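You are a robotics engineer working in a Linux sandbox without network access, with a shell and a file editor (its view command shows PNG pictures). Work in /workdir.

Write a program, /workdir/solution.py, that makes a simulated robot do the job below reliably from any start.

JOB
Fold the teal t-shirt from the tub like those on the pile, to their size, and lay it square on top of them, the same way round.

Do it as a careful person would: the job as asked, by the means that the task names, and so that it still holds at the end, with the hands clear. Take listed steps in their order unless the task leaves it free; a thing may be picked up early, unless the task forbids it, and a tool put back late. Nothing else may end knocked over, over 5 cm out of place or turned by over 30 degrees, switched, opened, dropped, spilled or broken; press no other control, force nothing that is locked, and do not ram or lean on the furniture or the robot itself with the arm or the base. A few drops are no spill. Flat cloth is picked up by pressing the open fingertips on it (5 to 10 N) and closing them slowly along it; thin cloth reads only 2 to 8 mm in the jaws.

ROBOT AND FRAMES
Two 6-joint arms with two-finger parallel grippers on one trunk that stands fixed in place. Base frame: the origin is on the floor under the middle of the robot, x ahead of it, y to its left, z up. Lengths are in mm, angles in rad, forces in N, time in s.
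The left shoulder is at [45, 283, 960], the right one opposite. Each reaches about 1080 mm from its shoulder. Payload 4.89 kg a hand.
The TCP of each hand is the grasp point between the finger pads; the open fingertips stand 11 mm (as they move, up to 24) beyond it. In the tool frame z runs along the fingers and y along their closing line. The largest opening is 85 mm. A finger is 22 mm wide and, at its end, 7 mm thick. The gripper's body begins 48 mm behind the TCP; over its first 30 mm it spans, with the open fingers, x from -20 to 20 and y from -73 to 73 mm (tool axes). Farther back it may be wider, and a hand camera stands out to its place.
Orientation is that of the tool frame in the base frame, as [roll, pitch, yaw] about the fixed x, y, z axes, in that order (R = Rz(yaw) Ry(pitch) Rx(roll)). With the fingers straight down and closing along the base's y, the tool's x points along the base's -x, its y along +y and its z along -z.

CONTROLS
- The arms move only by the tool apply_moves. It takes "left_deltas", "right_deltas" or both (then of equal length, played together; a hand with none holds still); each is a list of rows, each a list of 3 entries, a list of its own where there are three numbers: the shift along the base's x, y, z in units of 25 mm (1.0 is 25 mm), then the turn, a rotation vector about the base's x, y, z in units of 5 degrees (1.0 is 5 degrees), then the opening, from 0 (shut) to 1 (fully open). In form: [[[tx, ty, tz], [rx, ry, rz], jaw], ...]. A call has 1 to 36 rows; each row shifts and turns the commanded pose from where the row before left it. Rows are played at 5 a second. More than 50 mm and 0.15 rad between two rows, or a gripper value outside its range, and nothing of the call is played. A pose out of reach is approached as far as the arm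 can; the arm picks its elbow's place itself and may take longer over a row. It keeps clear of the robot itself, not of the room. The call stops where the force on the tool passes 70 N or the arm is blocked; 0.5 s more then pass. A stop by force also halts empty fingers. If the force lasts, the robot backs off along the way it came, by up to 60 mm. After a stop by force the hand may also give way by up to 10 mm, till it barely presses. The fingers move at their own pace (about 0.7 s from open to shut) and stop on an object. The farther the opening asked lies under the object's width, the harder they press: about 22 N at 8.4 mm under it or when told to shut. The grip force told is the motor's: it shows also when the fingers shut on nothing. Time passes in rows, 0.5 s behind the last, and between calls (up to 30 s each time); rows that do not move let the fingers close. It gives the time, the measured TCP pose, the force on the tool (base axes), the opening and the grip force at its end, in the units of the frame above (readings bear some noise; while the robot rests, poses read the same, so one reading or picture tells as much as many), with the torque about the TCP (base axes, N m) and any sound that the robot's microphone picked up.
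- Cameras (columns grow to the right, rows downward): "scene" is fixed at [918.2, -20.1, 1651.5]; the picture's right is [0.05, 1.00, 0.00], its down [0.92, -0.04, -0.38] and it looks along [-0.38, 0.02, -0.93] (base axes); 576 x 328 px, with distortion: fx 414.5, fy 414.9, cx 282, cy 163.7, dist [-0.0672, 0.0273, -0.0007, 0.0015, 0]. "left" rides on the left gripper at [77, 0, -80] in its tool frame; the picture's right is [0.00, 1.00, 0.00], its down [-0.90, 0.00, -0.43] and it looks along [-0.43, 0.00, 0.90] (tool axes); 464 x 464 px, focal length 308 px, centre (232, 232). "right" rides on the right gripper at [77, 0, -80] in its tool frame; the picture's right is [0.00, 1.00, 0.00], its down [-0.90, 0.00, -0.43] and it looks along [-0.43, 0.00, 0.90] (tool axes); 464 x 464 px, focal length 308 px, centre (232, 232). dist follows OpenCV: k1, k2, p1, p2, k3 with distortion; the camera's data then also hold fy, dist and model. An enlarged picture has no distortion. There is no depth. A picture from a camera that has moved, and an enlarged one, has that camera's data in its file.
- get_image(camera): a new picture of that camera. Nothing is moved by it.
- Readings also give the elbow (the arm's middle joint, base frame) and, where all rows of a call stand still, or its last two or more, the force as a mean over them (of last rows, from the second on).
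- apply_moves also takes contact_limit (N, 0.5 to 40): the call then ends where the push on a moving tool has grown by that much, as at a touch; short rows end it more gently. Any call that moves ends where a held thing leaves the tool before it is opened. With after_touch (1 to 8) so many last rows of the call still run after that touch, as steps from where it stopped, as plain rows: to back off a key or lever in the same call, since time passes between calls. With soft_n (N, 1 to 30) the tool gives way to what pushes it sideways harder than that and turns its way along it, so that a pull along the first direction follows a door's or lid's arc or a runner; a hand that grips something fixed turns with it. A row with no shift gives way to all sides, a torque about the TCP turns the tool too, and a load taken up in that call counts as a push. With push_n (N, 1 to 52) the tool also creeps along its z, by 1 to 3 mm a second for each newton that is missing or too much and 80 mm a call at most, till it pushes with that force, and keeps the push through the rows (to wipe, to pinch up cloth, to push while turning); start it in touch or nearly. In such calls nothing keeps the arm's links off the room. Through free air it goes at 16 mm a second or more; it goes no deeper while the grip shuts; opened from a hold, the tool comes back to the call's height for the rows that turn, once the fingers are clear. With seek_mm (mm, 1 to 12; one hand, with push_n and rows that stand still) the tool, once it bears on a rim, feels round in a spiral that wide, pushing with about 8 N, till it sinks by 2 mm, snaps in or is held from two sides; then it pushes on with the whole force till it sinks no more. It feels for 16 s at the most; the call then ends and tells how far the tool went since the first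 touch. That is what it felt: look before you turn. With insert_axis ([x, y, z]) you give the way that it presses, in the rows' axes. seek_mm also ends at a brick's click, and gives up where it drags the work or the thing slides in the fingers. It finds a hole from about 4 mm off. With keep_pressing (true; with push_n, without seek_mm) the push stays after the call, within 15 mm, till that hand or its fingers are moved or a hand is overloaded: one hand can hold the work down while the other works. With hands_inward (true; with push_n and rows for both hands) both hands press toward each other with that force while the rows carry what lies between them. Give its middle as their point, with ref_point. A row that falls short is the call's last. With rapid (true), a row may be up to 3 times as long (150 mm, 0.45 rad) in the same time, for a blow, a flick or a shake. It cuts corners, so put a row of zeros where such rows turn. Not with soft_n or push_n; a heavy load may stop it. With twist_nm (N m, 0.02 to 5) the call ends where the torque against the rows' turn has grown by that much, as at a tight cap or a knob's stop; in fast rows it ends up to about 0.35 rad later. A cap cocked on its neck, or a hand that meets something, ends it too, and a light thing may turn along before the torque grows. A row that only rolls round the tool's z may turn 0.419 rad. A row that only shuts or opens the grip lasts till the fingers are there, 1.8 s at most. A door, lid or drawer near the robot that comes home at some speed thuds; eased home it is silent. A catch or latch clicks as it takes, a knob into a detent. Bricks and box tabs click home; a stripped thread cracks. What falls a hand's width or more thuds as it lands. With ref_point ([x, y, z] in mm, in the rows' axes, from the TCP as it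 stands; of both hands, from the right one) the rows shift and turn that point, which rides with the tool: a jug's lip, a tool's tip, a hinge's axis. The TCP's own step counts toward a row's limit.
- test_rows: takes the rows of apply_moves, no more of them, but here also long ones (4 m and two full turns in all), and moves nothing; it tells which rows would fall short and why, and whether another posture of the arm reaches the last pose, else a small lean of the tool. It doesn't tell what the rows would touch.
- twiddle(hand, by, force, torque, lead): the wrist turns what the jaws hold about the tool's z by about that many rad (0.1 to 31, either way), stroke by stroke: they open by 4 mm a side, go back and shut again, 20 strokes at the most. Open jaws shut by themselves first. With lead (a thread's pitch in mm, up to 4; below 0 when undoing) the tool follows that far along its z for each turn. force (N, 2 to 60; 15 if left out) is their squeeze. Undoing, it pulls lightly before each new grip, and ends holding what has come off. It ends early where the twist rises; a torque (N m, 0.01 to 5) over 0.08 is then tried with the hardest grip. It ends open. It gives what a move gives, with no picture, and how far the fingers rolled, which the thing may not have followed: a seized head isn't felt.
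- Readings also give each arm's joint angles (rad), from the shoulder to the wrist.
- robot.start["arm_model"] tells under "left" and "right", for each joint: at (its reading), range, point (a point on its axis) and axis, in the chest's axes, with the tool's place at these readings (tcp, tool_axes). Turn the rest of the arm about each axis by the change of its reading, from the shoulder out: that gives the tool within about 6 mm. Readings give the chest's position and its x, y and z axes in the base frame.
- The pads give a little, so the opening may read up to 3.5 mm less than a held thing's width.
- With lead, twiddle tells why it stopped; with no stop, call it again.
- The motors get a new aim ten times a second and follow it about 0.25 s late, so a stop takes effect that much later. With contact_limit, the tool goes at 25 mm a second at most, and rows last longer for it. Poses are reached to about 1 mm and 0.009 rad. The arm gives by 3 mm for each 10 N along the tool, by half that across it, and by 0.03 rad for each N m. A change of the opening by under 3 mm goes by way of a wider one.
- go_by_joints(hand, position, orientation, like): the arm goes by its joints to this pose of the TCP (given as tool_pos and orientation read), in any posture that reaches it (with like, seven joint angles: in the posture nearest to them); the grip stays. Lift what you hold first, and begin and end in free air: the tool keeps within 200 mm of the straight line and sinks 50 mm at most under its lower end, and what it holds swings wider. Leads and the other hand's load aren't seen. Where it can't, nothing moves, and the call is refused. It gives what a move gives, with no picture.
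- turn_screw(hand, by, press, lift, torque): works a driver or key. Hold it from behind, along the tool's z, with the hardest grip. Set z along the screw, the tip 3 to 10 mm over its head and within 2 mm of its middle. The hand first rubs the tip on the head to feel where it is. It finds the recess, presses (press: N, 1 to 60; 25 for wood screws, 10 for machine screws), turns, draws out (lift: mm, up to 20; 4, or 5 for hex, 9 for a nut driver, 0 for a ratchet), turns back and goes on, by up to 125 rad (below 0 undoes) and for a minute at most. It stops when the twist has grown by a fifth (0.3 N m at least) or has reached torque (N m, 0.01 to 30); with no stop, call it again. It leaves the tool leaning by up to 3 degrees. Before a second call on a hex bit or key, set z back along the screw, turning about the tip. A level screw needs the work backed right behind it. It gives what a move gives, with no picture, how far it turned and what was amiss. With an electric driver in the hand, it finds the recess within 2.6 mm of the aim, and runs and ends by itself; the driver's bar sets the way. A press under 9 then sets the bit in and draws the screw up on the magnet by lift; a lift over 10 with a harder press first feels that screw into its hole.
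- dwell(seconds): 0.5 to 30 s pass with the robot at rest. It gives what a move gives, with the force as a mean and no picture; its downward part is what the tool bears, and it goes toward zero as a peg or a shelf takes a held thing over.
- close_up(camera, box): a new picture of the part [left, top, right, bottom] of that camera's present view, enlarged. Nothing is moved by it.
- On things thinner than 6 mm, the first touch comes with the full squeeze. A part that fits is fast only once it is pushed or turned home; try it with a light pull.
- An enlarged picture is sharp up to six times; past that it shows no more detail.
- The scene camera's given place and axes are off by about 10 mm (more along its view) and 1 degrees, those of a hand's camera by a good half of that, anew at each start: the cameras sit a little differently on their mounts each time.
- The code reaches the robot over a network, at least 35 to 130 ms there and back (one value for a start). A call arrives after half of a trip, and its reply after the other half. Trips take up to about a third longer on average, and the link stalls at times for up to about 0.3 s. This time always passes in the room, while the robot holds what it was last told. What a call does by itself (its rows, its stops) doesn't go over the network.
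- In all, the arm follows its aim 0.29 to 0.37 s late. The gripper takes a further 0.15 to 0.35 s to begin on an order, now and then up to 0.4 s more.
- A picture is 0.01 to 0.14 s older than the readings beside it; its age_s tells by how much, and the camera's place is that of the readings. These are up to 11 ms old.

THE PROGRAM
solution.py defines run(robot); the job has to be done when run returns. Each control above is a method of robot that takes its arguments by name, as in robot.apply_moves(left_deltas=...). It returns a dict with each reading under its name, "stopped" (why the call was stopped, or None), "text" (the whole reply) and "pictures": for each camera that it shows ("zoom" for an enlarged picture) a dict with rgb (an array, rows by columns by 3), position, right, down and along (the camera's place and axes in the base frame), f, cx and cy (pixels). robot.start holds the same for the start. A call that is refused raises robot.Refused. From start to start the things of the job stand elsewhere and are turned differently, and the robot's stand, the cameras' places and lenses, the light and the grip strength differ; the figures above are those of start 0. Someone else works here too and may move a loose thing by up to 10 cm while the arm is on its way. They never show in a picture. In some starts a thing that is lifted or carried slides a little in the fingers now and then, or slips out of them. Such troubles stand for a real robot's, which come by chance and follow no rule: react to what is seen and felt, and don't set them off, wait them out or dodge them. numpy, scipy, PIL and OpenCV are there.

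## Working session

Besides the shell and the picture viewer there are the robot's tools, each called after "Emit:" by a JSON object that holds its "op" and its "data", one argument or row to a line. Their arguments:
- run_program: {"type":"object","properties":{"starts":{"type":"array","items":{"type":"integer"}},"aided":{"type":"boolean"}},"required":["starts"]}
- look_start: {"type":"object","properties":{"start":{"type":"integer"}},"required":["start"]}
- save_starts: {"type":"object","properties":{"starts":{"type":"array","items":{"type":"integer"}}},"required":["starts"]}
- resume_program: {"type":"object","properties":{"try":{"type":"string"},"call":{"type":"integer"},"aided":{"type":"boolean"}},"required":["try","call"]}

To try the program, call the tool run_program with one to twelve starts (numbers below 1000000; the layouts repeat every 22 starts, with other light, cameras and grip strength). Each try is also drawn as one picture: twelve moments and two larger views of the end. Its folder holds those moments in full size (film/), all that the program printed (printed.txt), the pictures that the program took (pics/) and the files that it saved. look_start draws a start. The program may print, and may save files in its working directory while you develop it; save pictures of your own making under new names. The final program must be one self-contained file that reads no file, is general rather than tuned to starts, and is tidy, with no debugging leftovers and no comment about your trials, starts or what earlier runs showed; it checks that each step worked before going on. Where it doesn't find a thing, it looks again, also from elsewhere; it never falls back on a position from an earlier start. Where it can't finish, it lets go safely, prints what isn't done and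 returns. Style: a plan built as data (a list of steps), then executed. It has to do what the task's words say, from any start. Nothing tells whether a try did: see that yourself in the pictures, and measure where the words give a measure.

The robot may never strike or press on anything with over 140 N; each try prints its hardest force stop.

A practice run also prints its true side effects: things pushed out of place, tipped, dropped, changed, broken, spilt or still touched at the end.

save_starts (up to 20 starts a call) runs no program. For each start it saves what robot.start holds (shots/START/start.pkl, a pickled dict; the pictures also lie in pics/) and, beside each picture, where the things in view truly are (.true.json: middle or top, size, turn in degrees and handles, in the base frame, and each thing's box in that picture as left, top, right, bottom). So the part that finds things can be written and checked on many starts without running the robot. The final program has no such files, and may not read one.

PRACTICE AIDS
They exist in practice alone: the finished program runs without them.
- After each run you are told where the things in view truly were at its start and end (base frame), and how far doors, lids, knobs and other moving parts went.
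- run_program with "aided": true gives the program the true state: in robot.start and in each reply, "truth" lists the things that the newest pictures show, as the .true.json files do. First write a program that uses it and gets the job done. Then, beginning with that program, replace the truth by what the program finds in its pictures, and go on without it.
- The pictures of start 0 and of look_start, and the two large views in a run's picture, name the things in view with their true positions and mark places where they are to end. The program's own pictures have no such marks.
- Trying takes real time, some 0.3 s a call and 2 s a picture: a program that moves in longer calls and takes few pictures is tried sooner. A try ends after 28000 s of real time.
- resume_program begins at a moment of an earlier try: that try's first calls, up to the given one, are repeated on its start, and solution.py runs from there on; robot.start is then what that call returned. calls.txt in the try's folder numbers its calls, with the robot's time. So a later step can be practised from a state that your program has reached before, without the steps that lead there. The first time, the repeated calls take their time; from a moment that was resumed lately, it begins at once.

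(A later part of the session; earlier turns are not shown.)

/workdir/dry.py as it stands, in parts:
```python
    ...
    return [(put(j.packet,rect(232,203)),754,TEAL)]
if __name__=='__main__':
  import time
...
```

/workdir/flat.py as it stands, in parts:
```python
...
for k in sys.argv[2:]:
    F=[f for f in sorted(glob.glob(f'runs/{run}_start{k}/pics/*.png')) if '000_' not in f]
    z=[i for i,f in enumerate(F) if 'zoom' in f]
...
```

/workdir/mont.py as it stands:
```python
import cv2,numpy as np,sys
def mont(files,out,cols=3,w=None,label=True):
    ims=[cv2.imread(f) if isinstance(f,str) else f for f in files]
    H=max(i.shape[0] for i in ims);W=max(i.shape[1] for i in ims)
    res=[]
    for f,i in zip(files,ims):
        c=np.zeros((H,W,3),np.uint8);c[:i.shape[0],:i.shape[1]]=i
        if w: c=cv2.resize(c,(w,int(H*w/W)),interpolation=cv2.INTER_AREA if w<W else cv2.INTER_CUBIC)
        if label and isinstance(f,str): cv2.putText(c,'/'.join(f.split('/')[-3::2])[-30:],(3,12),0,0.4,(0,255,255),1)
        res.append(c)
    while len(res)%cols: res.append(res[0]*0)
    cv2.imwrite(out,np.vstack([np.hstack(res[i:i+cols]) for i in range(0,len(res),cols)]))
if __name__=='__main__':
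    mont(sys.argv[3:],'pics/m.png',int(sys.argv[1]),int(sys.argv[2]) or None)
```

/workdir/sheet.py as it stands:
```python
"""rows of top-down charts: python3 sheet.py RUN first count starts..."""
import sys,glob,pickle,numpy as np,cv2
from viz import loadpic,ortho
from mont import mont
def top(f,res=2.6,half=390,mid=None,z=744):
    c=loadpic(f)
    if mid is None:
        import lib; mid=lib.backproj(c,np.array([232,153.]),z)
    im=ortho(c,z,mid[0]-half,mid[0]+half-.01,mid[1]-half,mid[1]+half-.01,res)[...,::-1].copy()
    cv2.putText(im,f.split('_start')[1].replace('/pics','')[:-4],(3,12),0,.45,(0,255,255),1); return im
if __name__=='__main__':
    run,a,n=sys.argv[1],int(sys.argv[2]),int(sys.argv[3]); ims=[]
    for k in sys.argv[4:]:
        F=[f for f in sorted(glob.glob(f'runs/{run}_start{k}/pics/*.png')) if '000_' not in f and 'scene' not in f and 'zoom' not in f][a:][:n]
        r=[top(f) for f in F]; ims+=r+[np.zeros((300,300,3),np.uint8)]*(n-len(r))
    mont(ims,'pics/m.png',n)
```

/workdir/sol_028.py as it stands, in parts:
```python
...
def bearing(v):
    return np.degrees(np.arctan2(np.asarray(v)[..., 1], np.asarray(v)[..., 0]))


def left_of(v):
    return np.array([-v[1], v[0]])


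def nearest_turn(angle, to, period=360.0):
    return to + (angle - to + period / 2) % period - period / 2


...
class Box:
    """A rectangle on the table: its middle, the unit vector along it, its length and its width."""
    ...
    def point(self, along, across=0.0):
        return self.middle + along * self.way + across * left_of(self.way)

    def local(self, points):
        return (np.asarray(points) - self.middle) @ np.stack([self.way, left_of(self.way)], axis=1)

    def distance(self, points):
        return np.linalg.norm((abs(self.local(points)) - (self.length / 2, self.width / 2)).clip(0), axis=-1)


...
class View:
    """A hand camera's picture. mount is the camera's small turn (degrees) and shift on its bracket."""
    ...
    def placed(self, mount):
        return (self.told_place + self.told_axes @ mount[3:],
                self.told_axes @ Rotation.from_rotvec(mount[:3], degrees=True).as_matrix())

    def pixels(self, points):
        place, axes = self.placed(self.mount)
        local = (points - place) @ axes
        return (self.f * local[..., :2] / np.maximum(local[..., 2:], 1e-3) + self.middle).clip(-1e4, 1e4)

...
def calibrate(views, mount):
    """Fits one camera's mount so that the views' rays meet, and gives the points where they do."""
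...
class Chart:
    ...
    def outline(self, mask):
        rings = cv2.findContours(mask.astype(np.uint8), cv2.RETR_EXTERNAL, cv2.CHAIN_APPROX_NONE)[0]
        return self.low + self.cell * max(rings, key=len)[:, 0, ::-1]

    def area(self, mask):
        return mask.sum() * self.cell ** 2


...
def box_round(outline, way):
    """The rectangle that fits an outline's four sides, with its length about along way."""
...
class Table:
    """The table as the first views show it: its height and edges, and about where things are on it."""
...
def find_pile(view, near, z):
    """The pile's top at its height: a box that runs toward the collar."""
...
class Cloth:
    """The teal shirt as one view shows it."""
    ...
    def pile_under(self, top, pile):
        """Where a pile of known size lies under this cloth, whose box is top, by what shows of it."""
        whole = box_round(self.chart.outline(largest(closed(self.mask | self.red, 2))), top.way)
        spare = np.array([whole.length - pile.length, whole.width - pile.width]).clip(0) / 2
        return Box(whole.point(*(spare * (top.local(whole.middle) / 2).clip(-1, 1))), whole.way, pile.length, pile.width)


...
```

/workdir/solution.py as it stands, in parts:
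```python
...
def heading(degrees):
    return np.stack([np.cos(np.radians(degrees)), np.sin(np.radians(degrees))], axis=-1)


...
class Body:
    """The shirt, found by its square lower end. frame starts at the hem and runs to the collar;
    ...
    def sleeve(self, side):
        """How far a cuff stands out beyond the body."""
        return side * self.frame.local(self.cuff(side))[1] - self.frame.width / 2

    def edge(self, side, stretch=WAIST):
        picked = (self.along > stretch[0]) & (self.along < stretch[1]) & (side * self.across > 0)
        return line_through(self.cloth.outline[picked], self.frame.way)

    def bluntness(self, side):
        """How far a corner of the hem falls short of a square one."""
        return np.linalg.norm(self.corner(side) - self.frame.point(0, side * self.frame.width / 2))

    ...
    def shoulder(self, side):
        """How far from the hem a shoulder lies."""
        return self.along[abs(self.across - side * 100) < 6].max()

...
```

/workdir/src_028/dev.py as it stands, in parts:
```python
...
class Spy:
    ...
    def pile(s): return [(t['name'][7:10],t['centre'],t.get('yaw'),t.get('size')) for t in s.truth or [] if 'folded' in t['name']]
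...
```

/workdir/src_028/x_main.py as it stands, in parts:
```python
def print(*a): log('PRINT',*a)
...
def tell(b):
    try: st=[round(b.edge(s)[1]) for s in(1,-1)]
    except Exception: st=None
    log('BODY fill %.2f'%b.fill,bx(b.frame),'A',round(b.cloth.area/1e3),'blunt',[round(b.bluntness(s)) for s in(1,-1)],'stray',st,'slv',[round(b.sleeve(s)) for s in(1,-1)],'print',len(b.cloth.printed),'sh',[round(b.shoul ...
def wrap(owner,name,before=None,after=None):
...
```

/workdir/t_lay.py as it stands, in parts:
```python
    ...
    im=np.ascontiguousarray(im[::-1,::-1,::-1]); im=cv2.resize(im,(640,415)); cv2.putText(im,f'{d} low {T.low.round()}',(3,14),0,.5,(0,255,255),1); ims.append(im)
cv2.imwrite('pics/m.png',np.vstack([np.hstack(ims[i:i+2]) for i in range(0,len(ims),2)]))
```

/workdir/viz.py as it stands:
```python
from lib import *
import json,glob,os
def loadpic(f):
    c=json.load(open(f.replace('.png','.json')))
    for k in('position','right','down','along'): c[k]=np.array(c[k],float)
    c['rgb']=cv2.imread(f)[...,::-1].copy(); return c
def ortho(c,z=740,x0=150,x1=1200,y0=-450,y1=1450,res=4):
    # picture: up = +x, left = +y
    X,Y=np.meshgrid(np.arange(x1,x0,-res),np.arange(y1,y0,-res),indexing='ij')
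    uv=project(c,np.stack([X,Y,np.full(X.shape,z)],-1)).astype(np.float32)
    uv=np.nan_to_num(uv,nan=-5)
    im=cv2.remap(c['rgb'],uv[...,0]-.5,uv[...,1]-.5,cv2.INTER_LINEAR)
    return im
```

View /workdir/runs/028_start111/film.png

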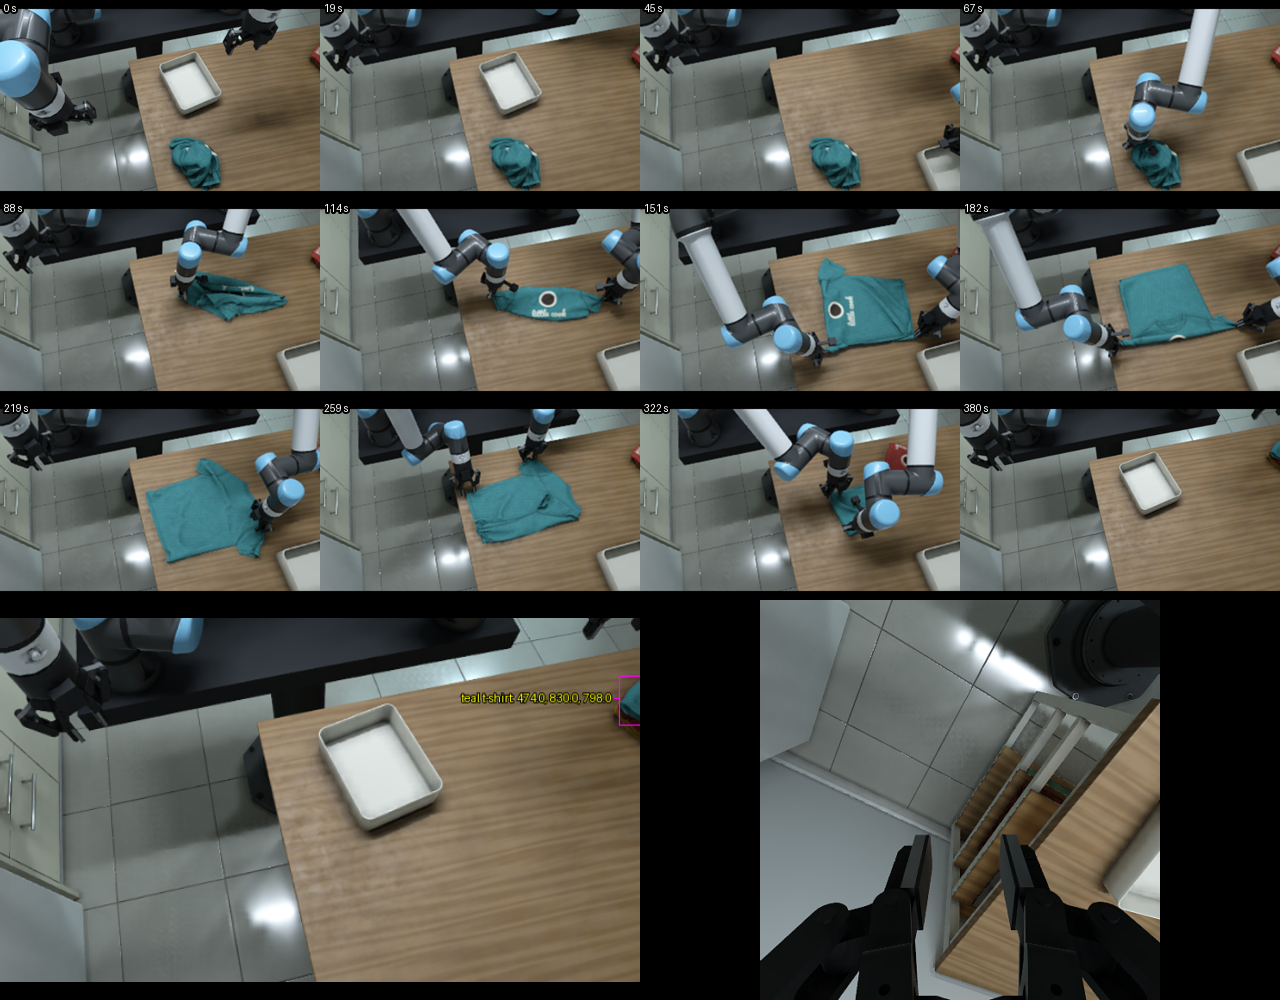

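```bash
cd /workdir; cat > judge.py <<'E'
"""end states of unaided tries: python3 judge.py RUN starts..."""
import sys,glob,cv2,numpy as np,importlib.util
from viz import loadpic; from mont import mont
sp=importlib.util.spec_from_file_location('s','sol_028.py'); S=importlib.util.module_from_spec(sp); sp.loader.exec_module(S)
run=sys.argv[1]; ims=[]
def pics(k): return [f for f in sorted(glob.glob(f'runs/{run}_start{k}/pics/*.png')) if '000_' not in f and 'scene' not in f and 'zoom' not in f]
def aim(v,z):
    p,a=v.placed(v.mount); r=a@np.array([0,(153-232)/308,1]); return (p+r*(z-p[2])/r[2])[:2]
def draw(v,B,z,boxes,text):
    g=np.arange(-180,180,1.0); xy=B.middle+(-g)[:,None,None]*B.way+(-g)[None,:,None]*S.left_of(B.way)
    px=v.pixels(np.dstack([xy,np.full(xy.shape[:2],z)])).astype(np.float32); im=cv2.remap(v.rgb,px,None,cv2.INTER_CUBIC)[...,::-1].copy()
    for b,col in boxes:
        q=B.local([b.point(s*b.length/2,t*b.width/2) for s,t in((1,1),(1,-1),(-1,-1),(-1,1))]); cv2.polylines(im,[np.round(180-q[:,::-1]).astype(np.int32)],True,col,1)
    cv2.putText(im,text,(3,14),0,.5,(0,255,255),1); return im
for k in sys.argv[2:]:
    F=pics(k); mount=np.zeros(6); V=[S.View(loadpic(f),mount) for f in F]
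    pts=S.calibrate(V[:7],mount); T=S.Table(V[:5],pts); near=T.places['pile']
    pz=np.median(pts[(np.linalg.norm(pts[:,:2]-near,axis=1)<90)&(pts[:,2]>T.z+5),2])
    home=S.find_pile(V[6],near,pz)
    at=[i for i,v in enumerate(V) if i>8 and 'left' in F[i] and np.linalg.norm(aim(v,pz)-home.middle)<70]
    first,last=at[0],at[-1]; home=S.find_pile(V[first],home.middle,pz)
    c=S.Cloth(V[last],home.middle,pz+12); top=S.box_round(c.outline,home.way); pile=c.pile_under(top,home)
    ext=np.ptp(top.local(c.outline),axis=0); mr=sorted(cv2.minAreaRect(c.outline.astype(np.float32))[1])[::-1]
    red=c.chart.area(c.red&(pile.distance(c.chart.xy)<40))
    print(k,f"pile {home.length:.0f}x{home.width:.0f} top {top.length:.0f}x{top.width:.0f} extent {ext[0]:.0f}x{ext[1]:.0f} minrect {mr[0]:.0f}x{mr[1]:.0f} fill {c.area/mr[0]/mr[1]:.2f} out {top.distance(c.outline).max():.0f} on pile {np.round(pile.local(top.middle))} from home {np.round(home.local(top.middle))} turn {S.nearest_turn(S.bearing(top.way)-S.bearing(home.way),0):.1f} print {np.round(top.local(c.printed.mean(axis=0)))} red {red/100:.0f}cm2")
    true=S.Box(home.middle,home.way,244,215)
    if len(sys.argv)<6 or k==sys.argv[2]: ims.append(draw(V[first],home,pz,[(true,(255,255,255))],k+' pile before'))
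    ims.append(draw(V[last],home,pz+12,[(true,(255,255,255))],k))
mont(ims,'pics/m.png',5)
E
python3 judge.py 028 111 112 113 114 116 117 118 120 123 125 127 128
```

```text
111 pile 229x203 top 239x204 extent 253x212 minrect 253x211 fill 0.92 out 8 on pile [ 0. -0.] from home [-14.   6.] turn 4.9 print [-28.   1.] red 0cm2
112 pile 227x203 top 248x207 extent 267x240 minrect 267x240 fill 0.83 out 31 on pile [0. 0.] from home [ 0. -1.] turn 0.5 print [-31. -21.] red 0cm2
113 pile 230x204 top 236x201 extent 248x227 minrect 248x227 fill 0.85 out 14 on pile [ 0. -0.] from home [-8.  2.] turn 5.7 print [-33.  -7.] red 2cm2
114 pile 228x202 top 215x197 extent 229x213 minrect 229x213 fill 0.86 out 12 on pile [ 1. -0.] from home [-7.  4.] turn 3.3 print [-34. -17.] red 5cm2
116 pile 227x203 top 221x195 extent 233x208 minrect 233x206 fill 0.90 out 9 on pile [1. 2.] from home [-5. 11.] turn 2.5 print [-34. -15.] red 4cm2
117 pile 228x204 top 229x204 extent 240x221 minrect 237x223 fill 0.88 out 9 on pile [7. 5.] from home [4. 7.] turn -3.4 print [-41.   6.] red 13cm2
118 pile 227x203 top 230x193 extent 244x217 minrect 241x216 fill 0.87 out 12 on pile [-0.  5.] from home [-3. 10.] turn 3.1 print [-25. -15.] red 9cm2
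120 pile 228x203 top 233x195 extent 241x204 minrect 240x204 fill 0.94 out 5 on pile [-0. -0.] from home [-5.  2.] turn 3.4 print [-30. -10.] red 0cm2
123 pile 228x203 top 220x193 extent 236x218 minrect 236x216 fill 0.85 out 20 on pile [6. 0.] from home [-4.  7.] turn 1.2 print [-34. -20.] red 9cm2
125 pile 228x204 top 224x199 extent 237x212 minrect 237x211 fill 0.89 out 10 on pile [-0.  5.] from home [-12.  15.] turn 5.5 print [-38.  -5.] red 8cm2
127 pile 227x203 top 236x199 extent 248x211 minrect 251x206 fill 0.90 out 9 on pile [0. 0.] from home [-0.  4.] turn 2.0 print [-29.  -4.] red 0cm2
128 pile 227x202 top 232x195 extent 245x199 minrect 246x199 fill 0.94 out 11 on pile [-1.  0.] from home [-13.   8.] turn 5.4 print [-39.   0.] red 1cm2
```

View /workdir/pics/m.png

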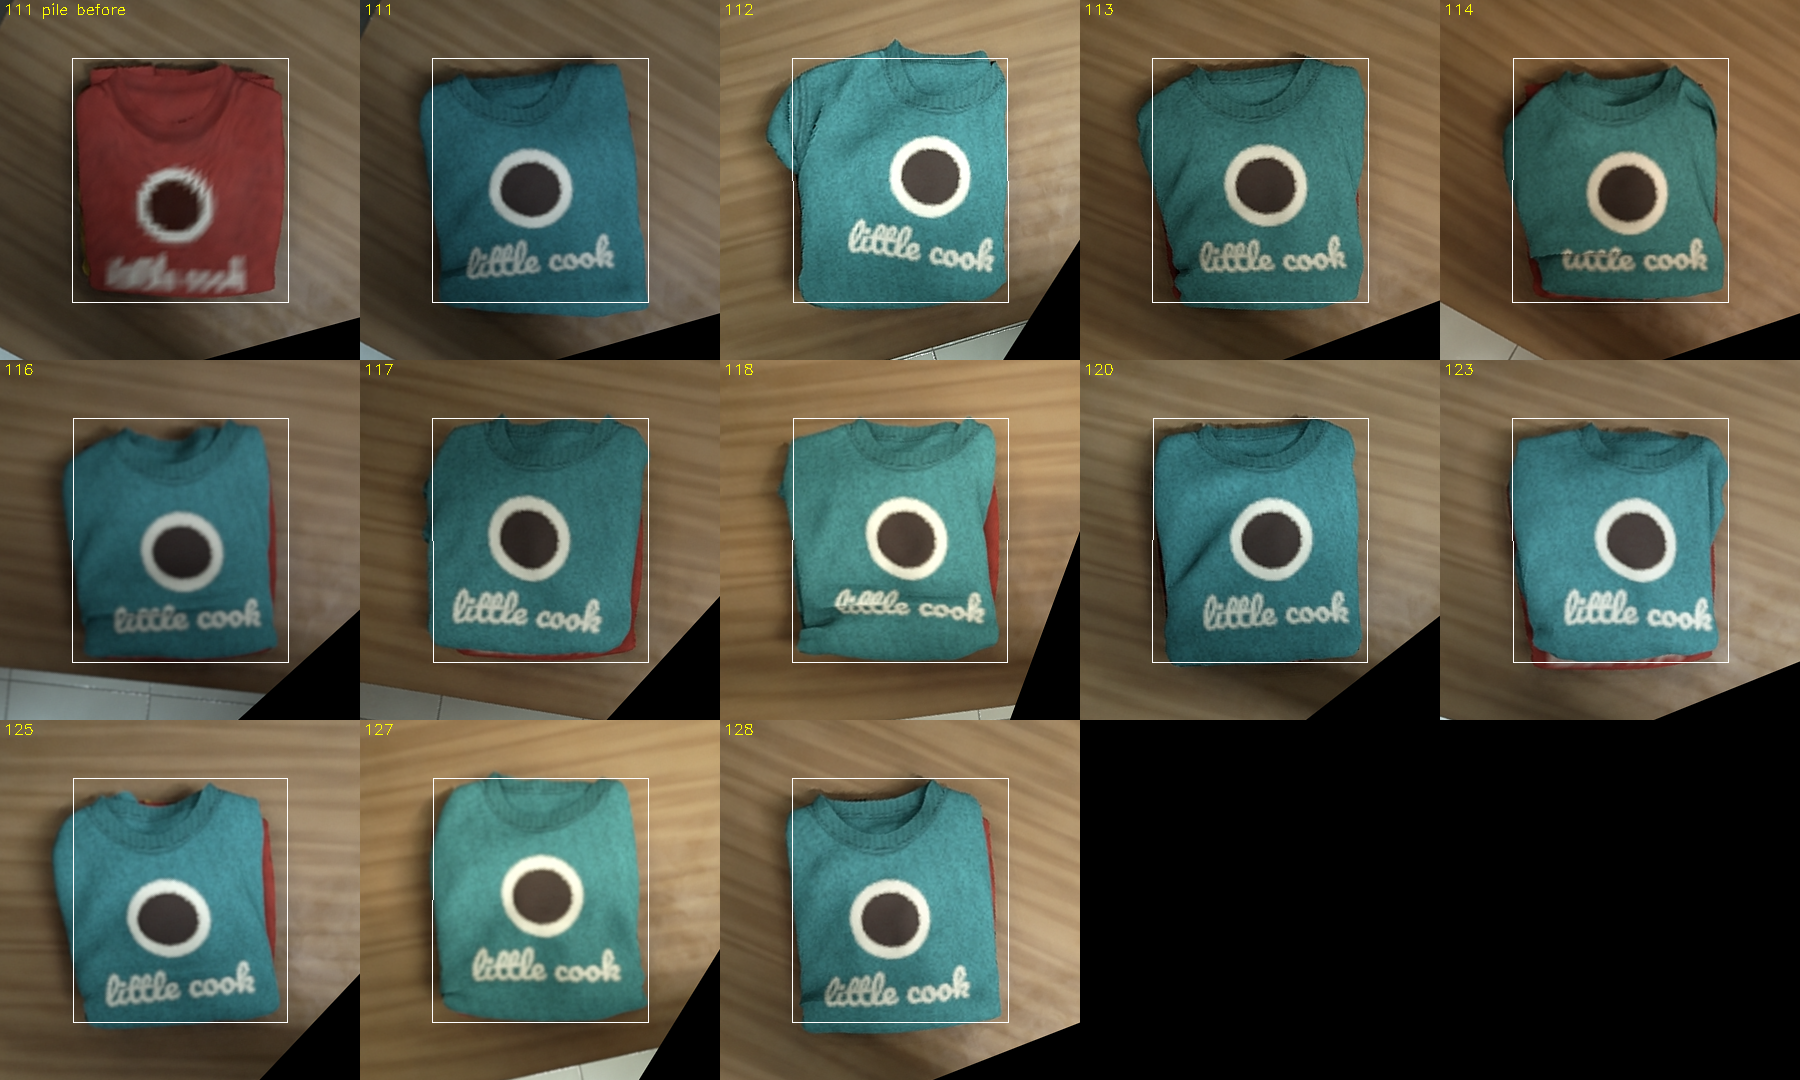

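```bash
cd /workdir; grep -h '^TOP' runs/027_start*/log.txt | sed 's/.*TRUE//' | cut -c1-170; python3 sheet.py 028 14 22 112 117; python3 - <<'E'
import cv2,numpy as np
im=cv2.imread('/workdir/pics/m.png'); print(im.shape)
rows=[im[r*300:(r+1)*300] for r in range(2)]
out=[]
for r in rows:
    t=[r[:,i*300:(i+1)*300] for i in range(22)]+[np.zeros((300,300,3),np.uint8)]*2
    out+=[np.hstack(t[i*8:(i+1)*8]) for i in range(2)]
cv2.imwrite('/workdir/pics/m.png',cv2.resize(np.vstack(out),None,fx=.83,fy=.83,interpolation=cv2.INTER_AREA))
E
```

```text
 [428.0, 475.0, 799.0] [[302.0, 416.0, 798.0], [517.0, 346.0, 787.0], [570.0, 528.0, 791.0], [349.0, 576.0, 798.0]] 827.0 0.27
 [428.0, 475.0, 799.0] [[302.0, 416.0, 798.0], [517.0, 346.0, 787.0], [570.0, 528.0, 791.0], [349.0, 576.0, 798.0]] 827.0 0.27
 [464.0, 829.0, 799.0] [[352.0, 894.0, 799.0], [367.0, 728.0, 798.0], [594.0, 741.0, 786.0], [576.0, 930.0, 790.0]] 827.0 0.26
 [423.0, 475.0, 800.0] [[303.0, 420.0, 796.0], [502.0, 358.0, 782.0], [551.0, 553.0, 790.0], [350.0, 585.0, 797.0]] 826.0 0.24
 [423.0, 475.0, 800.0] [[303.0, 420.0, 796.0], [502.0, 358.0, 782.0], [551.0, 553.0, 790.0], [350.0, 585.0, 797.0]] 826.0 0.24
 [437.0, 859.0, 800.0] [[309.0, 899.0, 797.0], [379.0, 739.0, 797.0], [573.0, 817.0, 782.0], [488.0, 999.0, 789.0]] 825.0 0.25
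 [426.0, 566.0, 801.0] [[307.0, 517.0, 803.0], [513.0, 448.0, 782.0], [558.0, 623.0, 785.0], [349.0, 673.0, 804.0]] 829.0 0.24
 [426.0, 566.0, 801.0] [[307.0, 517.0, 803.0], [513.0, 448.0, 782.0], [558.0, 623.0, 785.0], [349.0, 673.0, 804.0]] 829.0 0.24
 [491.0, 1137.0, 800.0] [[374.0, 1078.0, 793.0], [592.0, 1028.0, 781.0], [616.0, 1209.0, 784.0], [406.0, 1239.0, 793.0]] 828.0 0.24
 [429.0, 499.0, 799.0] [[296.0, 452.0, 801.0], [511.0, 364.0, 781.0], [569.0, 555.0, 790.0], [357.0, 614.0, 800.0]] 824.0 0.26
 [429.0, 499.0, 799.0] [[296.0, 452.0, 801.0], [511.0, 364.0, 781.0], [569.0, 555.0, 790.0], [357.0, 614.0, 800.0]] 824.0 0.26
 [492.0, 850.0, 799.0] [[364.0, 896.0, 801.0], [422.0, 728.0, 803.0], [644.0, 797.0, 782.0], [566.0, 982.0, 787.0]] 824.0 0.26
 [430.0, 469.0, 798.0] [[307.0, 405.0, 803.0], [531.0, 345.0, 780.0], [565.0, 511.0, 783.0], [351.0, 576.0, 797.0]] 828.0 0.28
 [430.0, 469.0, 798.0] [[307.0, 405.0, 803.0], [531.0, 345.0, 780.0], [565.0, 511.0, 783.0], [351.0, 576.0, 797.0]] 828.0 0.28
 [446.0, 848.0, 798.0] [[327.0, 910.0, 798.0], [365.0, 736.0, 804.0], [591.0, 781.0, 780.0], [550.0, 946.0, 782.0]] 828.0 0.28
 [423.0, 431.0, 800.0] [[303.0, 360.0, 799.0], [504.0, 322.0, 792.0], [543.0, 506.0, 808.0], [348.0, 535.0, 803.0]] 828.0 0.24
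 [423.0, 431.0, 800.0] [[303.0, 360.0, 799.0], [504.0, 322.0, 792.0], [543.0, 506.0, 808.0], [348.0, 535.0, 803.0]] 828.0 0.24
 [432.0, 743.0, 800.0] [[314.0, 799.0, 804.0], [363.0, 622.0, 799.0], [556.0, 689.0, 790.0], [501.0, 868.0, 806.0]] 827.0 0.24
 [479.0, 454.0, 801.0] [[357.0, 405.0, 811.0], [551.0, 315.0, 783.0], [614.0, 493.0, 783.0], [399.0, 566.0, 803.0]] 831.0 0.26
(600, 6600, 3)
```

View /workdir/pics/m.png

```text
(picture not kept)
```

```bash
cd /workdir; cmp solution.py sol_028.py && echo same; cat > replay.py <<'E'
"""measures of every cloth picture of unaided tries: python3 replay.py RUN starts..."""
import sys,glob,cv2,numpy as np,importlib.util,pickle,os
from viz import loadpic
sp=importlib.util.spec_from_file_location('s',os.environ.get('SOL','sol_028.py')); S=importlib.util.module_from_spec(sp); sp.loader.exec_module(S)
def pics(run,k): return [f for f in sorted(glob.glob(f'runs/{run}_start{k}/pics/*.png')) if '000_' not in f and 'scene' not in f and 'zoom' not in f]
def aim(v,z):
    p,a=v.placed(v.mount); r=a@np.array([0,(153-232)/308,1]); return (p+r*(z-p[2])/r[2])[:2]
def load(run,k):
    F=pics(run,k); mount=np.zeros(6); V=[S.View(loadpic(f),mount) for f in F]
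    S.calibrate(V[:7],mount); return F,V
def cloths(run,k):
    F,V=load(run,k)
    for f,v in list(zip(F,V))[10:]:
        if 'right' in f: continue
        h=v.placed(v.mount)[0][2]-740
        kind='flat' if h>590 else 'packet' if 452<h<476 and aim(v,754)[1]<520 and aim(v,754)[0]>470 else None
        if kind:
            z=744 if kind=='flat' else 754
            try: yield f,kind,S.Cloth(v,aim(v,z),z),v
            except S.Trouble: pass
if __name__=='__main__':
  for k in sys.argv[2:]:
    print('==',k); last=None
    for f,kind,c,v in cloths(sys.argv[1],k):
        n=f.split('/')[-1][:3]
        if kind=='flat':
            b=S.Body(c)
            if b.fill>.9 and b.frame.width>290:
                try: print('  ',n,'fill %.2f'%b.fill,f"way {S.bearing(b.frame.way):.0f} {b.frame.length:.0f}x{b.frame.width:.0f} A {c.area/1e3:.0f}",'blunt',[round(b.bluntness(s)) for s in(1,-1)],'stray',[round(b.edge(s)[1]) for s in(1,-1)],'slv',[round(b.sleeve(s)) for s in(1,-1)],'print',len(c.printed),'sh',[round(b.shoulder(s)) for s in(1,-1)])
                except Exception as e: print('  ',n,e)
        elif 25000<c.area<60000:
            B=S.box_round(c.outline,S.heading(93)); t=f"PACKET {B.length:.0f}x{B.width:.0f} extent {np.round(np.ptp(B.local(c.outline),axis=0))} out {B.distance(c.outline).max():.0f}"
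            print('  ',n,t)
E
python3 replay.py 028 111 112 113 114 116 117 118 120 123 125 127 128
```

```text
same
== 111
   088 fill 0.99 way -108 405x335 A 139 blunt [12, 13] stray [1, 3] slv [65, 88] print 1417 sh [366, 391]
   100 fill 1.00 way 6 379x346 A 133 blunt [10, 15] stray [1, 2] slv [88, 93] print 0 sh [369, 354]
   111 fill 1.00 way 93 463x329 A 160 blunt [11, 14] stray [2, 1] slv [93, 90] print 49 sh [430, 436]
   125 fill 1.01 way 96 485x330 A 170 blunt [7, 9] stray [2, 2] slv [82, 101] print 4 sh [457, 459]
   133 fill 0.90 way -63 470x347 A 129 blunt [42, 30] stray [33, 23] slv [-56, 52] print 13 sh [289, 442]
   150 PACKET 225x198 extent [244. 208.] out 16
   161 PACKET 227x199 extent [246. 209.] out 15
== 112
   076 fill 1.00 way -9 358x349 A 130 blunt [15, 4] stray [3, 1] slv [86, 101] print 18 sh [341, 354]
   087 fill 1.00 way 93 448x336 A 160 blunt [13, 19] stray [2, 1] slv [93, 87] print 7 sh [417, 427]
   101 fill 1.01 way 93 478x340 A 171 blunt [14, 4] stray [3, 2] slv [91, 83] print 1 sh [451, 455]
   127 PACKET 228x213 extent [243. 238.] out 19
   173 fill 0.96 way 24 365x327 A 88 blunt [7, 42] stray [1, 33] slv [91, -22] print 592 sh [313, 206]
   175 fill 0.96 way 24 365x328 A 87 blunt [8, 43] stray [1, 34] slv [91, -25] print 618 sh [310, 207]
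   186 fill 1.00 way 93 453x332 A 155 blunt [12, 11] stray [3, 2] slv [112, 47] print 0 sh [430, 422]
   199 fill 1.00 way 90 488x325 A 162 blunt [3, 25] stray [2, 3] slv [130, 16] print 0 sh [474, 454]
   225 PACKET 231x200 extent [251. 236.] out 34
   235 PACKET 232x200 extent [251. 236.] out 34
== 113
   075 fill 1.00 way -3 364x347 A 134 blunt [9, 3] stray [1, 1] slv [90, 108] print 2 sh [361, 359]
   087 fill 1.00 way 93 445x349 A 157 blunt [9, 13] stray [1, 2] slv [92, 53] print 0 sh [424, 414]
   101 fill 1.01 way 96 482x343 A 167 blunt [6, 5] stray [1, 2] slv [77, 59] print 0 sh [457, 449]
   128 PACKET 219x204 extent [242. 229.] out 22
   139 PACKET 219x205 extent [244. 228.] out 20
== 114
   074 fill 0.99 way -3 293x343 A 103 blunt [15, 9] stray [5, 10] slv [67, 88] print 631 sh [289, 290]
   087 fill 1.01 way 93 425x347 A 145 blunt [9, 6] stray [1, 1] slv [74, 55] print 0 sh [379, 391]
   101 fill 1.01 way 93 463x342 A 154 blunt [6, 5] stray [1, 2] slv [66, 60] print 0 sh [422, 418]
   114 fill 1.00 way 96 472x342 A 155 blunt [8, 5] stray [1, 1] slv [59, 65] print 0 sh [428, 434]
   128 fill 1.00 way 96 474x342 A 154 blunt [9, 5] stray [1, 1] slv [57, 48] print 0 sh [433, 441]
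   130 fill 1.01 way 96 472x343 A 160 blunt [6, 6] stray [1, 1] slv [61, 59] print 0 sh [431, 435]
   139 fill 0.90 way -60 443x347 A 118 blunt [45, 28] stray [26, 24] slv [-73, 78] print 0 sh [232, 428]
   158 PACKET 217x193 extent [235. 215.] out 17
   169 PACKET 217x193 extent [235. 214.] out 16
== 116
   075 fill 0.99 way -9 351x347 A 126 blunt [9, 16] stray [1, 3] slv [94, 98] print 34 sh [338, 347]
   087 fill 0.99 way 90 450x340 A 161 blunt [32, 20] stray [1, 2] slv [110, 60] print 2 sh [432, 426]
   101 fill 0.99 way 90 476x340 A 172 blunt [35, 6] stray [1, 2] slv [116, 78] print 0 sh [466, 446]
   128 PACKET 217x195 extent [244. 205.] out 26
   139 PACKET 218x194 extent [243. 205.] out 23
== 117
   074 fill 1.00 way -6 365x348 A 135 blunt [10, 15] stray [1, 4] slv [109, 93] print 4 sh [357, 362]
   086 fill 1.00 way 93 461x350 A 166 blunt [12, 5] stray [2, 1] slv [99, 47] print 0 sh [436, 438]
   100 fill 1.01 way 96 490x342 A 173 blunt [5, 5] stray [1, 1] slv [90, 62] print 0 sh [465, 463]
   126 PACKET 223x185 extent [241. 221.] out 32
   169 fill 1.01 way -9 380x352 A 140 blunt [7, 6] stray [1, 1] slv [111, 80] print 60 sh [364, 372]
   180 fill 1.01 way 84 469x333 A 163 blunt [6, 5] stray [7, 2] slv [129, 24] print 1146 sh [443, 446]
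   190 fill 0.98 way 93 449x319 A 153 blunt [27, 12] stray [1, 1] slv [117, 60] print 5 sh [426, 428]
   203 fill 1.00 way 96 487x333 A 169 blunt [6, 5] stray [1, 1] slv [104, 56] print 0 sh [465, 451]
   211 fill 0.90 way -63 473x346 A 123 blunt [43, 26] stray [23, 20] slv [-50, 38] print 0 sh [293, 439]
   227 PACKET 228x200 extent [266. 226.] out 33
   237 PACKET 228x200 extent [266. 225.] out 33
== 118
   041 PACKET 127x205 extent [159. 246.] out 22
   086 fill 1.01 way -3 369x348 A 138 blunt [8, 9] stray [1, 1] slv [92, 105] print 0 sh [362, 363]
   098 fill 0.99 way 99 459x344 A 163 blunt [19, 33] stray [2, 2] slv [87, 74] print 0 sh [432, 437]
   112 fill 1.00 way 99 486x337 A 168 blunt [15, 16] stray [1, 2] slv [87, 68] print 0 sh [460, 456]
   137 PACKET 228x204 extent [241. 211.] out 11
   149 PACKET 228x204 extent [241. 211.] out 9
== 120
   076 fill 1.01 way -3 394x350 A 148 blunt [6, 11] stray [1, 2] slv [91, 82] print 0 sh [392, 386]
   088 fill 1.00 way 90 436x344 A 154 blunt [13, 20] stray [2, 2] slv [106, 72] print 6 sh [422, 384]
   102 fill 1.01 way 96 476x344 A 164 blunt [11, 1] stray [2, 1] slv [96, 77] print 0 sh [462, 410]
   110 fill 1.00 way 99 472x346 A 162 blunt [11, 5] stray [1, 1] slv [99, 72] print 0 sh [455, 419]
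   156 fill 0.99 way 3 420x335 A 135 blunt [5, 28] stray [2, 7] slv [8, 100] print 940 sh [418, 383]
   166 fill 0.98 way 96 474x346 A 168 blunt [7, 16] stray [1, 1] slv [83, 74] print 18 sh [439, 459]
   174 fill 0.98 way 96 481x343 A 170 blunt [5, 16] stray [1, 1] slv [80, 78] print 7 sh [452, 462]
   198 PACKET 221x197 extent [233. 208.] out 11
   209 PACKET 221x196 extent [235. 209.] out 11
== 123
   085 fill 1.00 way -6 356x347 A 131 blunt [10, 1] stray [1, 1] slv [112, 87] print 15 sh [353, 354]
   097 fill 1.00 way 96 434x346 A 155 blunt [12, 16] stray [1, 2] slv [100, 73] print 8 sh [407, 409]
   111 fill 1.01 way 96 479x342 A 170 blunt [9, 5] stray [1, 1] slv [96, 88] print 0 sh [463, 450]
   137 PACKET 216x197 extent [246. 223.] out 16
   146 PACKET 190x139 extent [222. 178.] out 20
   148 PACKET 217x196 extent [246. 224.] out 16
   157 PACKET 205x224 extent [238. 252.] out 27
   159 PACKET 211x238 extent [238. 253.] out 21
== 125
   087 fill 1.00 way -3 369x344 A 134 blunt [12, 9] stray [1, 1] slv [98, 86] print 0 sh [367, 356]
   099 fill 0.99 way 96 475x343 A 168 blunt [7, 24] stray [1, 2] slv [88, 65] print 1 sh [446, 451]
   107 fill 0.99 way 96 485x342 A 170 blunt [6, 23] stray [1, 3] slv [87, 64] print 4 sh [458, 457]
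   132 PACKET 228x200 extent [241. 210.] out 10
   144 PACKET 228x200 extent [240. 210.] out 10
== 127
   086 fill 1.01 way -9 351x346 A 126 blunt [6, 5] stray [1, 1] slv [96, 77] print 0 sh [338, 348]
   097 fill 1.01 way 87 391x346 A 128 blunt [0, 3] stray [1, 1] slv [68, 61] print 1252 sh [366, 359]
   108 fill 1.02 way 90 436x332 A 144 blunt [6, 24] stray [2, 1] slv [102, 52] print 0 sh [420, 380]
   122 fill 1.01 way 93 466x337 A 152 blunt [3, 4] stray [1, 1] slv [91, 49] print 0 sh [450, 402]
   129 fill 1.01 way 96 462x337 A 150 blunt [3, 4] stray [1, 1] slv [92, 37] print 0 sh [443, 409]
   266 fill 1.00 way -6 356x338 A 127 blunt [9, 6] stray [3, 1] slv [85, 91] print 76 sh [353, 354]
   276 fill 1.00 way 93 454x326 A 160 blunt [8, 20] stray [1, 1] slv [93, 98] print 1371 sh [429, 433]
   286 fill 0.99 way 96 468x323 A 159 blunt [7, 24] stray [1, 1] slv [97, 68] print 0 sh [442, 448]
   293 fill 0.99 way 96 477x321 A 160 blunt [4, 26] stray [2, 1] slv [95, 69] print 0 sh [449, 451]
   301 fill 0.91 way -63 482x352 A 129 blunt [47, 16] stray [29, 20] slv [-58, 52] print 0 sh [284, 441]
   316 PACKET 221x196 extent [236. 204.] out 12
   326 PACKET 222x198 extent [236. 203.] out 12
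== 128
   074 fill 1.00 way -9 359x349 A 130 blunt [9, 2] stray [1, 1] slv [86, 100] print 26 sh [340, 353]
   086 fill 1.01 way 96 470x348 A 170 blunt [9, 8] stray [1, 2] slv [86, 70] print 0 sh [447, 443]
   094 fill 1.01 way 96 481x348 A 173 blunt [9, 9] stray [1, 2] slv [89, 63] print 0 sh [454, 453]
   103 fill 0.90 way -78 476x350 A 131 blunt [24, 76] stray [1, 42] slv [-61, -42] print 0 sh [473, 446]
   120 PACKET 223x196 extent [234. 203.] out 7
   131 PACKET 224x196 extent [234. 203.] out 6
```

```bash
cd /workdir; python3 - <<'E'
import re,glob
for d in sorted(glob.glob('runs/02[67]_start*')):
    top=None; out=[]
    for l in open(d+'/log.txt'):
        m=re.search(r'\]\],(\d+),([\d.]+)\)',l)
        if m: top=int(m.group(1))
        if l.startswith('STAGE') and any(w in l for w in('fold the','bring','slide the pile','put the pile')): out.append(f"{l.split(' t ')[0][6:][:14]}:{top-(782 if 'pile' in l and 'bring' not in l else 740)}")
    print(d[5:],*out)
E
cat > t_far.py <<'E'
import sys,cv2,numpy as np
from replay import *
from mont import mont
ims=[]
for k in sys.argv[2:]:
    C=[(f,c,v) for f,kind,c,v in cloths(sys.argv[1],k) if kind=='flat']
    A=[c.area for f,c,v in C]
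    for i in range(1,len(C)-1):
        if A[i-1]>145e3 and 105e3<A[i]<140e3 and 65e3<A[i+1]<100e3:
            b=S.Body(C[i-1][1]); B=S.Box(b.frame.point(350),b.frame.way); row=[]
            for f,c,v in C[i-1:i+2]:
                xy=B.middle+np.arange(150,-150,-1.25)[None,:,None]*B.way-np.arange(310,-290,-1.25)[:,None,None]*S.left_of(B.way)
                px=v.pixels(np.dstack([xy,np.full(xy.shape[:2],748)])).astype(np.float32); im=cv2.remap(v.rgb,px,None,cv2.INTER_CUBIC)[...,::-1].copy()
                im=np.clip(im*(150/np.median(im[...,1])),0,255).astype(np.uint8); row.append(im)
            im=np.hstack(row); cv2.putText(im,f"{k} far {b.sleeve(-1):.0f} near {b.sleeve(1):.0f}",(3,16),0,.6,(0,255,255),2); ims.append(im)
print(len(ims)); ims+=[0*ims[0]]*(-len(ims)%3)
R=[np.hstack(ims[i:i+3]) for i in range(0,len(ims),3)]
cv2.imwrite('pics/m.png',cv2.resize(np.vstack(R),None,fx=.85,fy=.85,interpolation=cv2.INTER_AREA))
E
python3 t_far.py 028 111 112 113 114 116 117 118 120 123 125 127 128
```

```text
026_start11 fold the far s:28 fold the near :37 fold the shirt:38 bring the pile:44 slide the pile:39 put the pile b:39
026_start12 fold the far s:29 fold the near :40 fold the shirt:43 bring the pile:47 slide the pile:43 put the pile b:42
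026_start13 fold the far s:32 fold the near :39 fold the shirt:52 bring the pile:55 slide the pile:50 put the pile b:49
026_start14 fold the far s:30 fold the near :34 fold the shirt:44 bring the pile:44 slide the pile:37 put the pile b:37
026_start15 fold the far s:28 fold the near :44 fold the shirt:45 bring the pile:44 slide the pile:43 put the pile b:43
026_start16 fold the far s:38 fold the near :46 fold the shirt:50
026_start17 fold the far s:43 fold the near :33 fold the shirt:43 bring the pile:55 slide the pile:40 put the pile b:39
026_start18 fold the far s:34 fold the near :33 fold the shirt:47 bring the pile:47 slide the pile:41 put the pile b:41
026_start3 fold the far s:26 fold the near :34 fold the shirt:49 bring the pile:43 slide the pile:43 put the pile b:43
026_start5 fold the far s:21
026_start7 fold the far s:44 fold the near :39 fold the shirt:49 bring the pile:54 slide the pile:45 put the pile b:44
026_start9 fold the far s:22 fold the near :42 fold the shirt:41 bring the pile:49 slide the pile:39 put the pile b:39
027_start0 fold the far s:21 fold the near :32 fold the shirt:39 bring the pile:45 slide the pile:45 put the pile b:45
027_start11 fold the far s:20 fold the near :47 fold the shirt:41 bring the pile:57 slide the pile:44 put the pile b:43
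027_start12 fold the far s:37 fold the near :42 fold the shirt:46 bring the pile:56 slide the pile:47 put the pile b:46
027_start14 fold the far s:28 fold the near :35 fold the shirt:38 bring the pile:55 slide the pile:42 put the pile b:42
027_start16 fold the far s:24 fold the near :37 fold the shirt:45 bring the pile:56 slide the pile:46 put the pile b:46
027_start19
027_start20 fold the far s:24 fold the near :40 fold the shirt:40 bring the pile:46 slide the pile:46 put the pile b:45
027_start21 fold the far s:37 fold the near :41 fold the shirt:46 bring the pile:61
027_start3
027_start5 fold the far s:37 fold the near :47 fold the shirt:43
027_start7
027_start9 fold the far s:45 fold the near :41 fold the shirt:42
14
```

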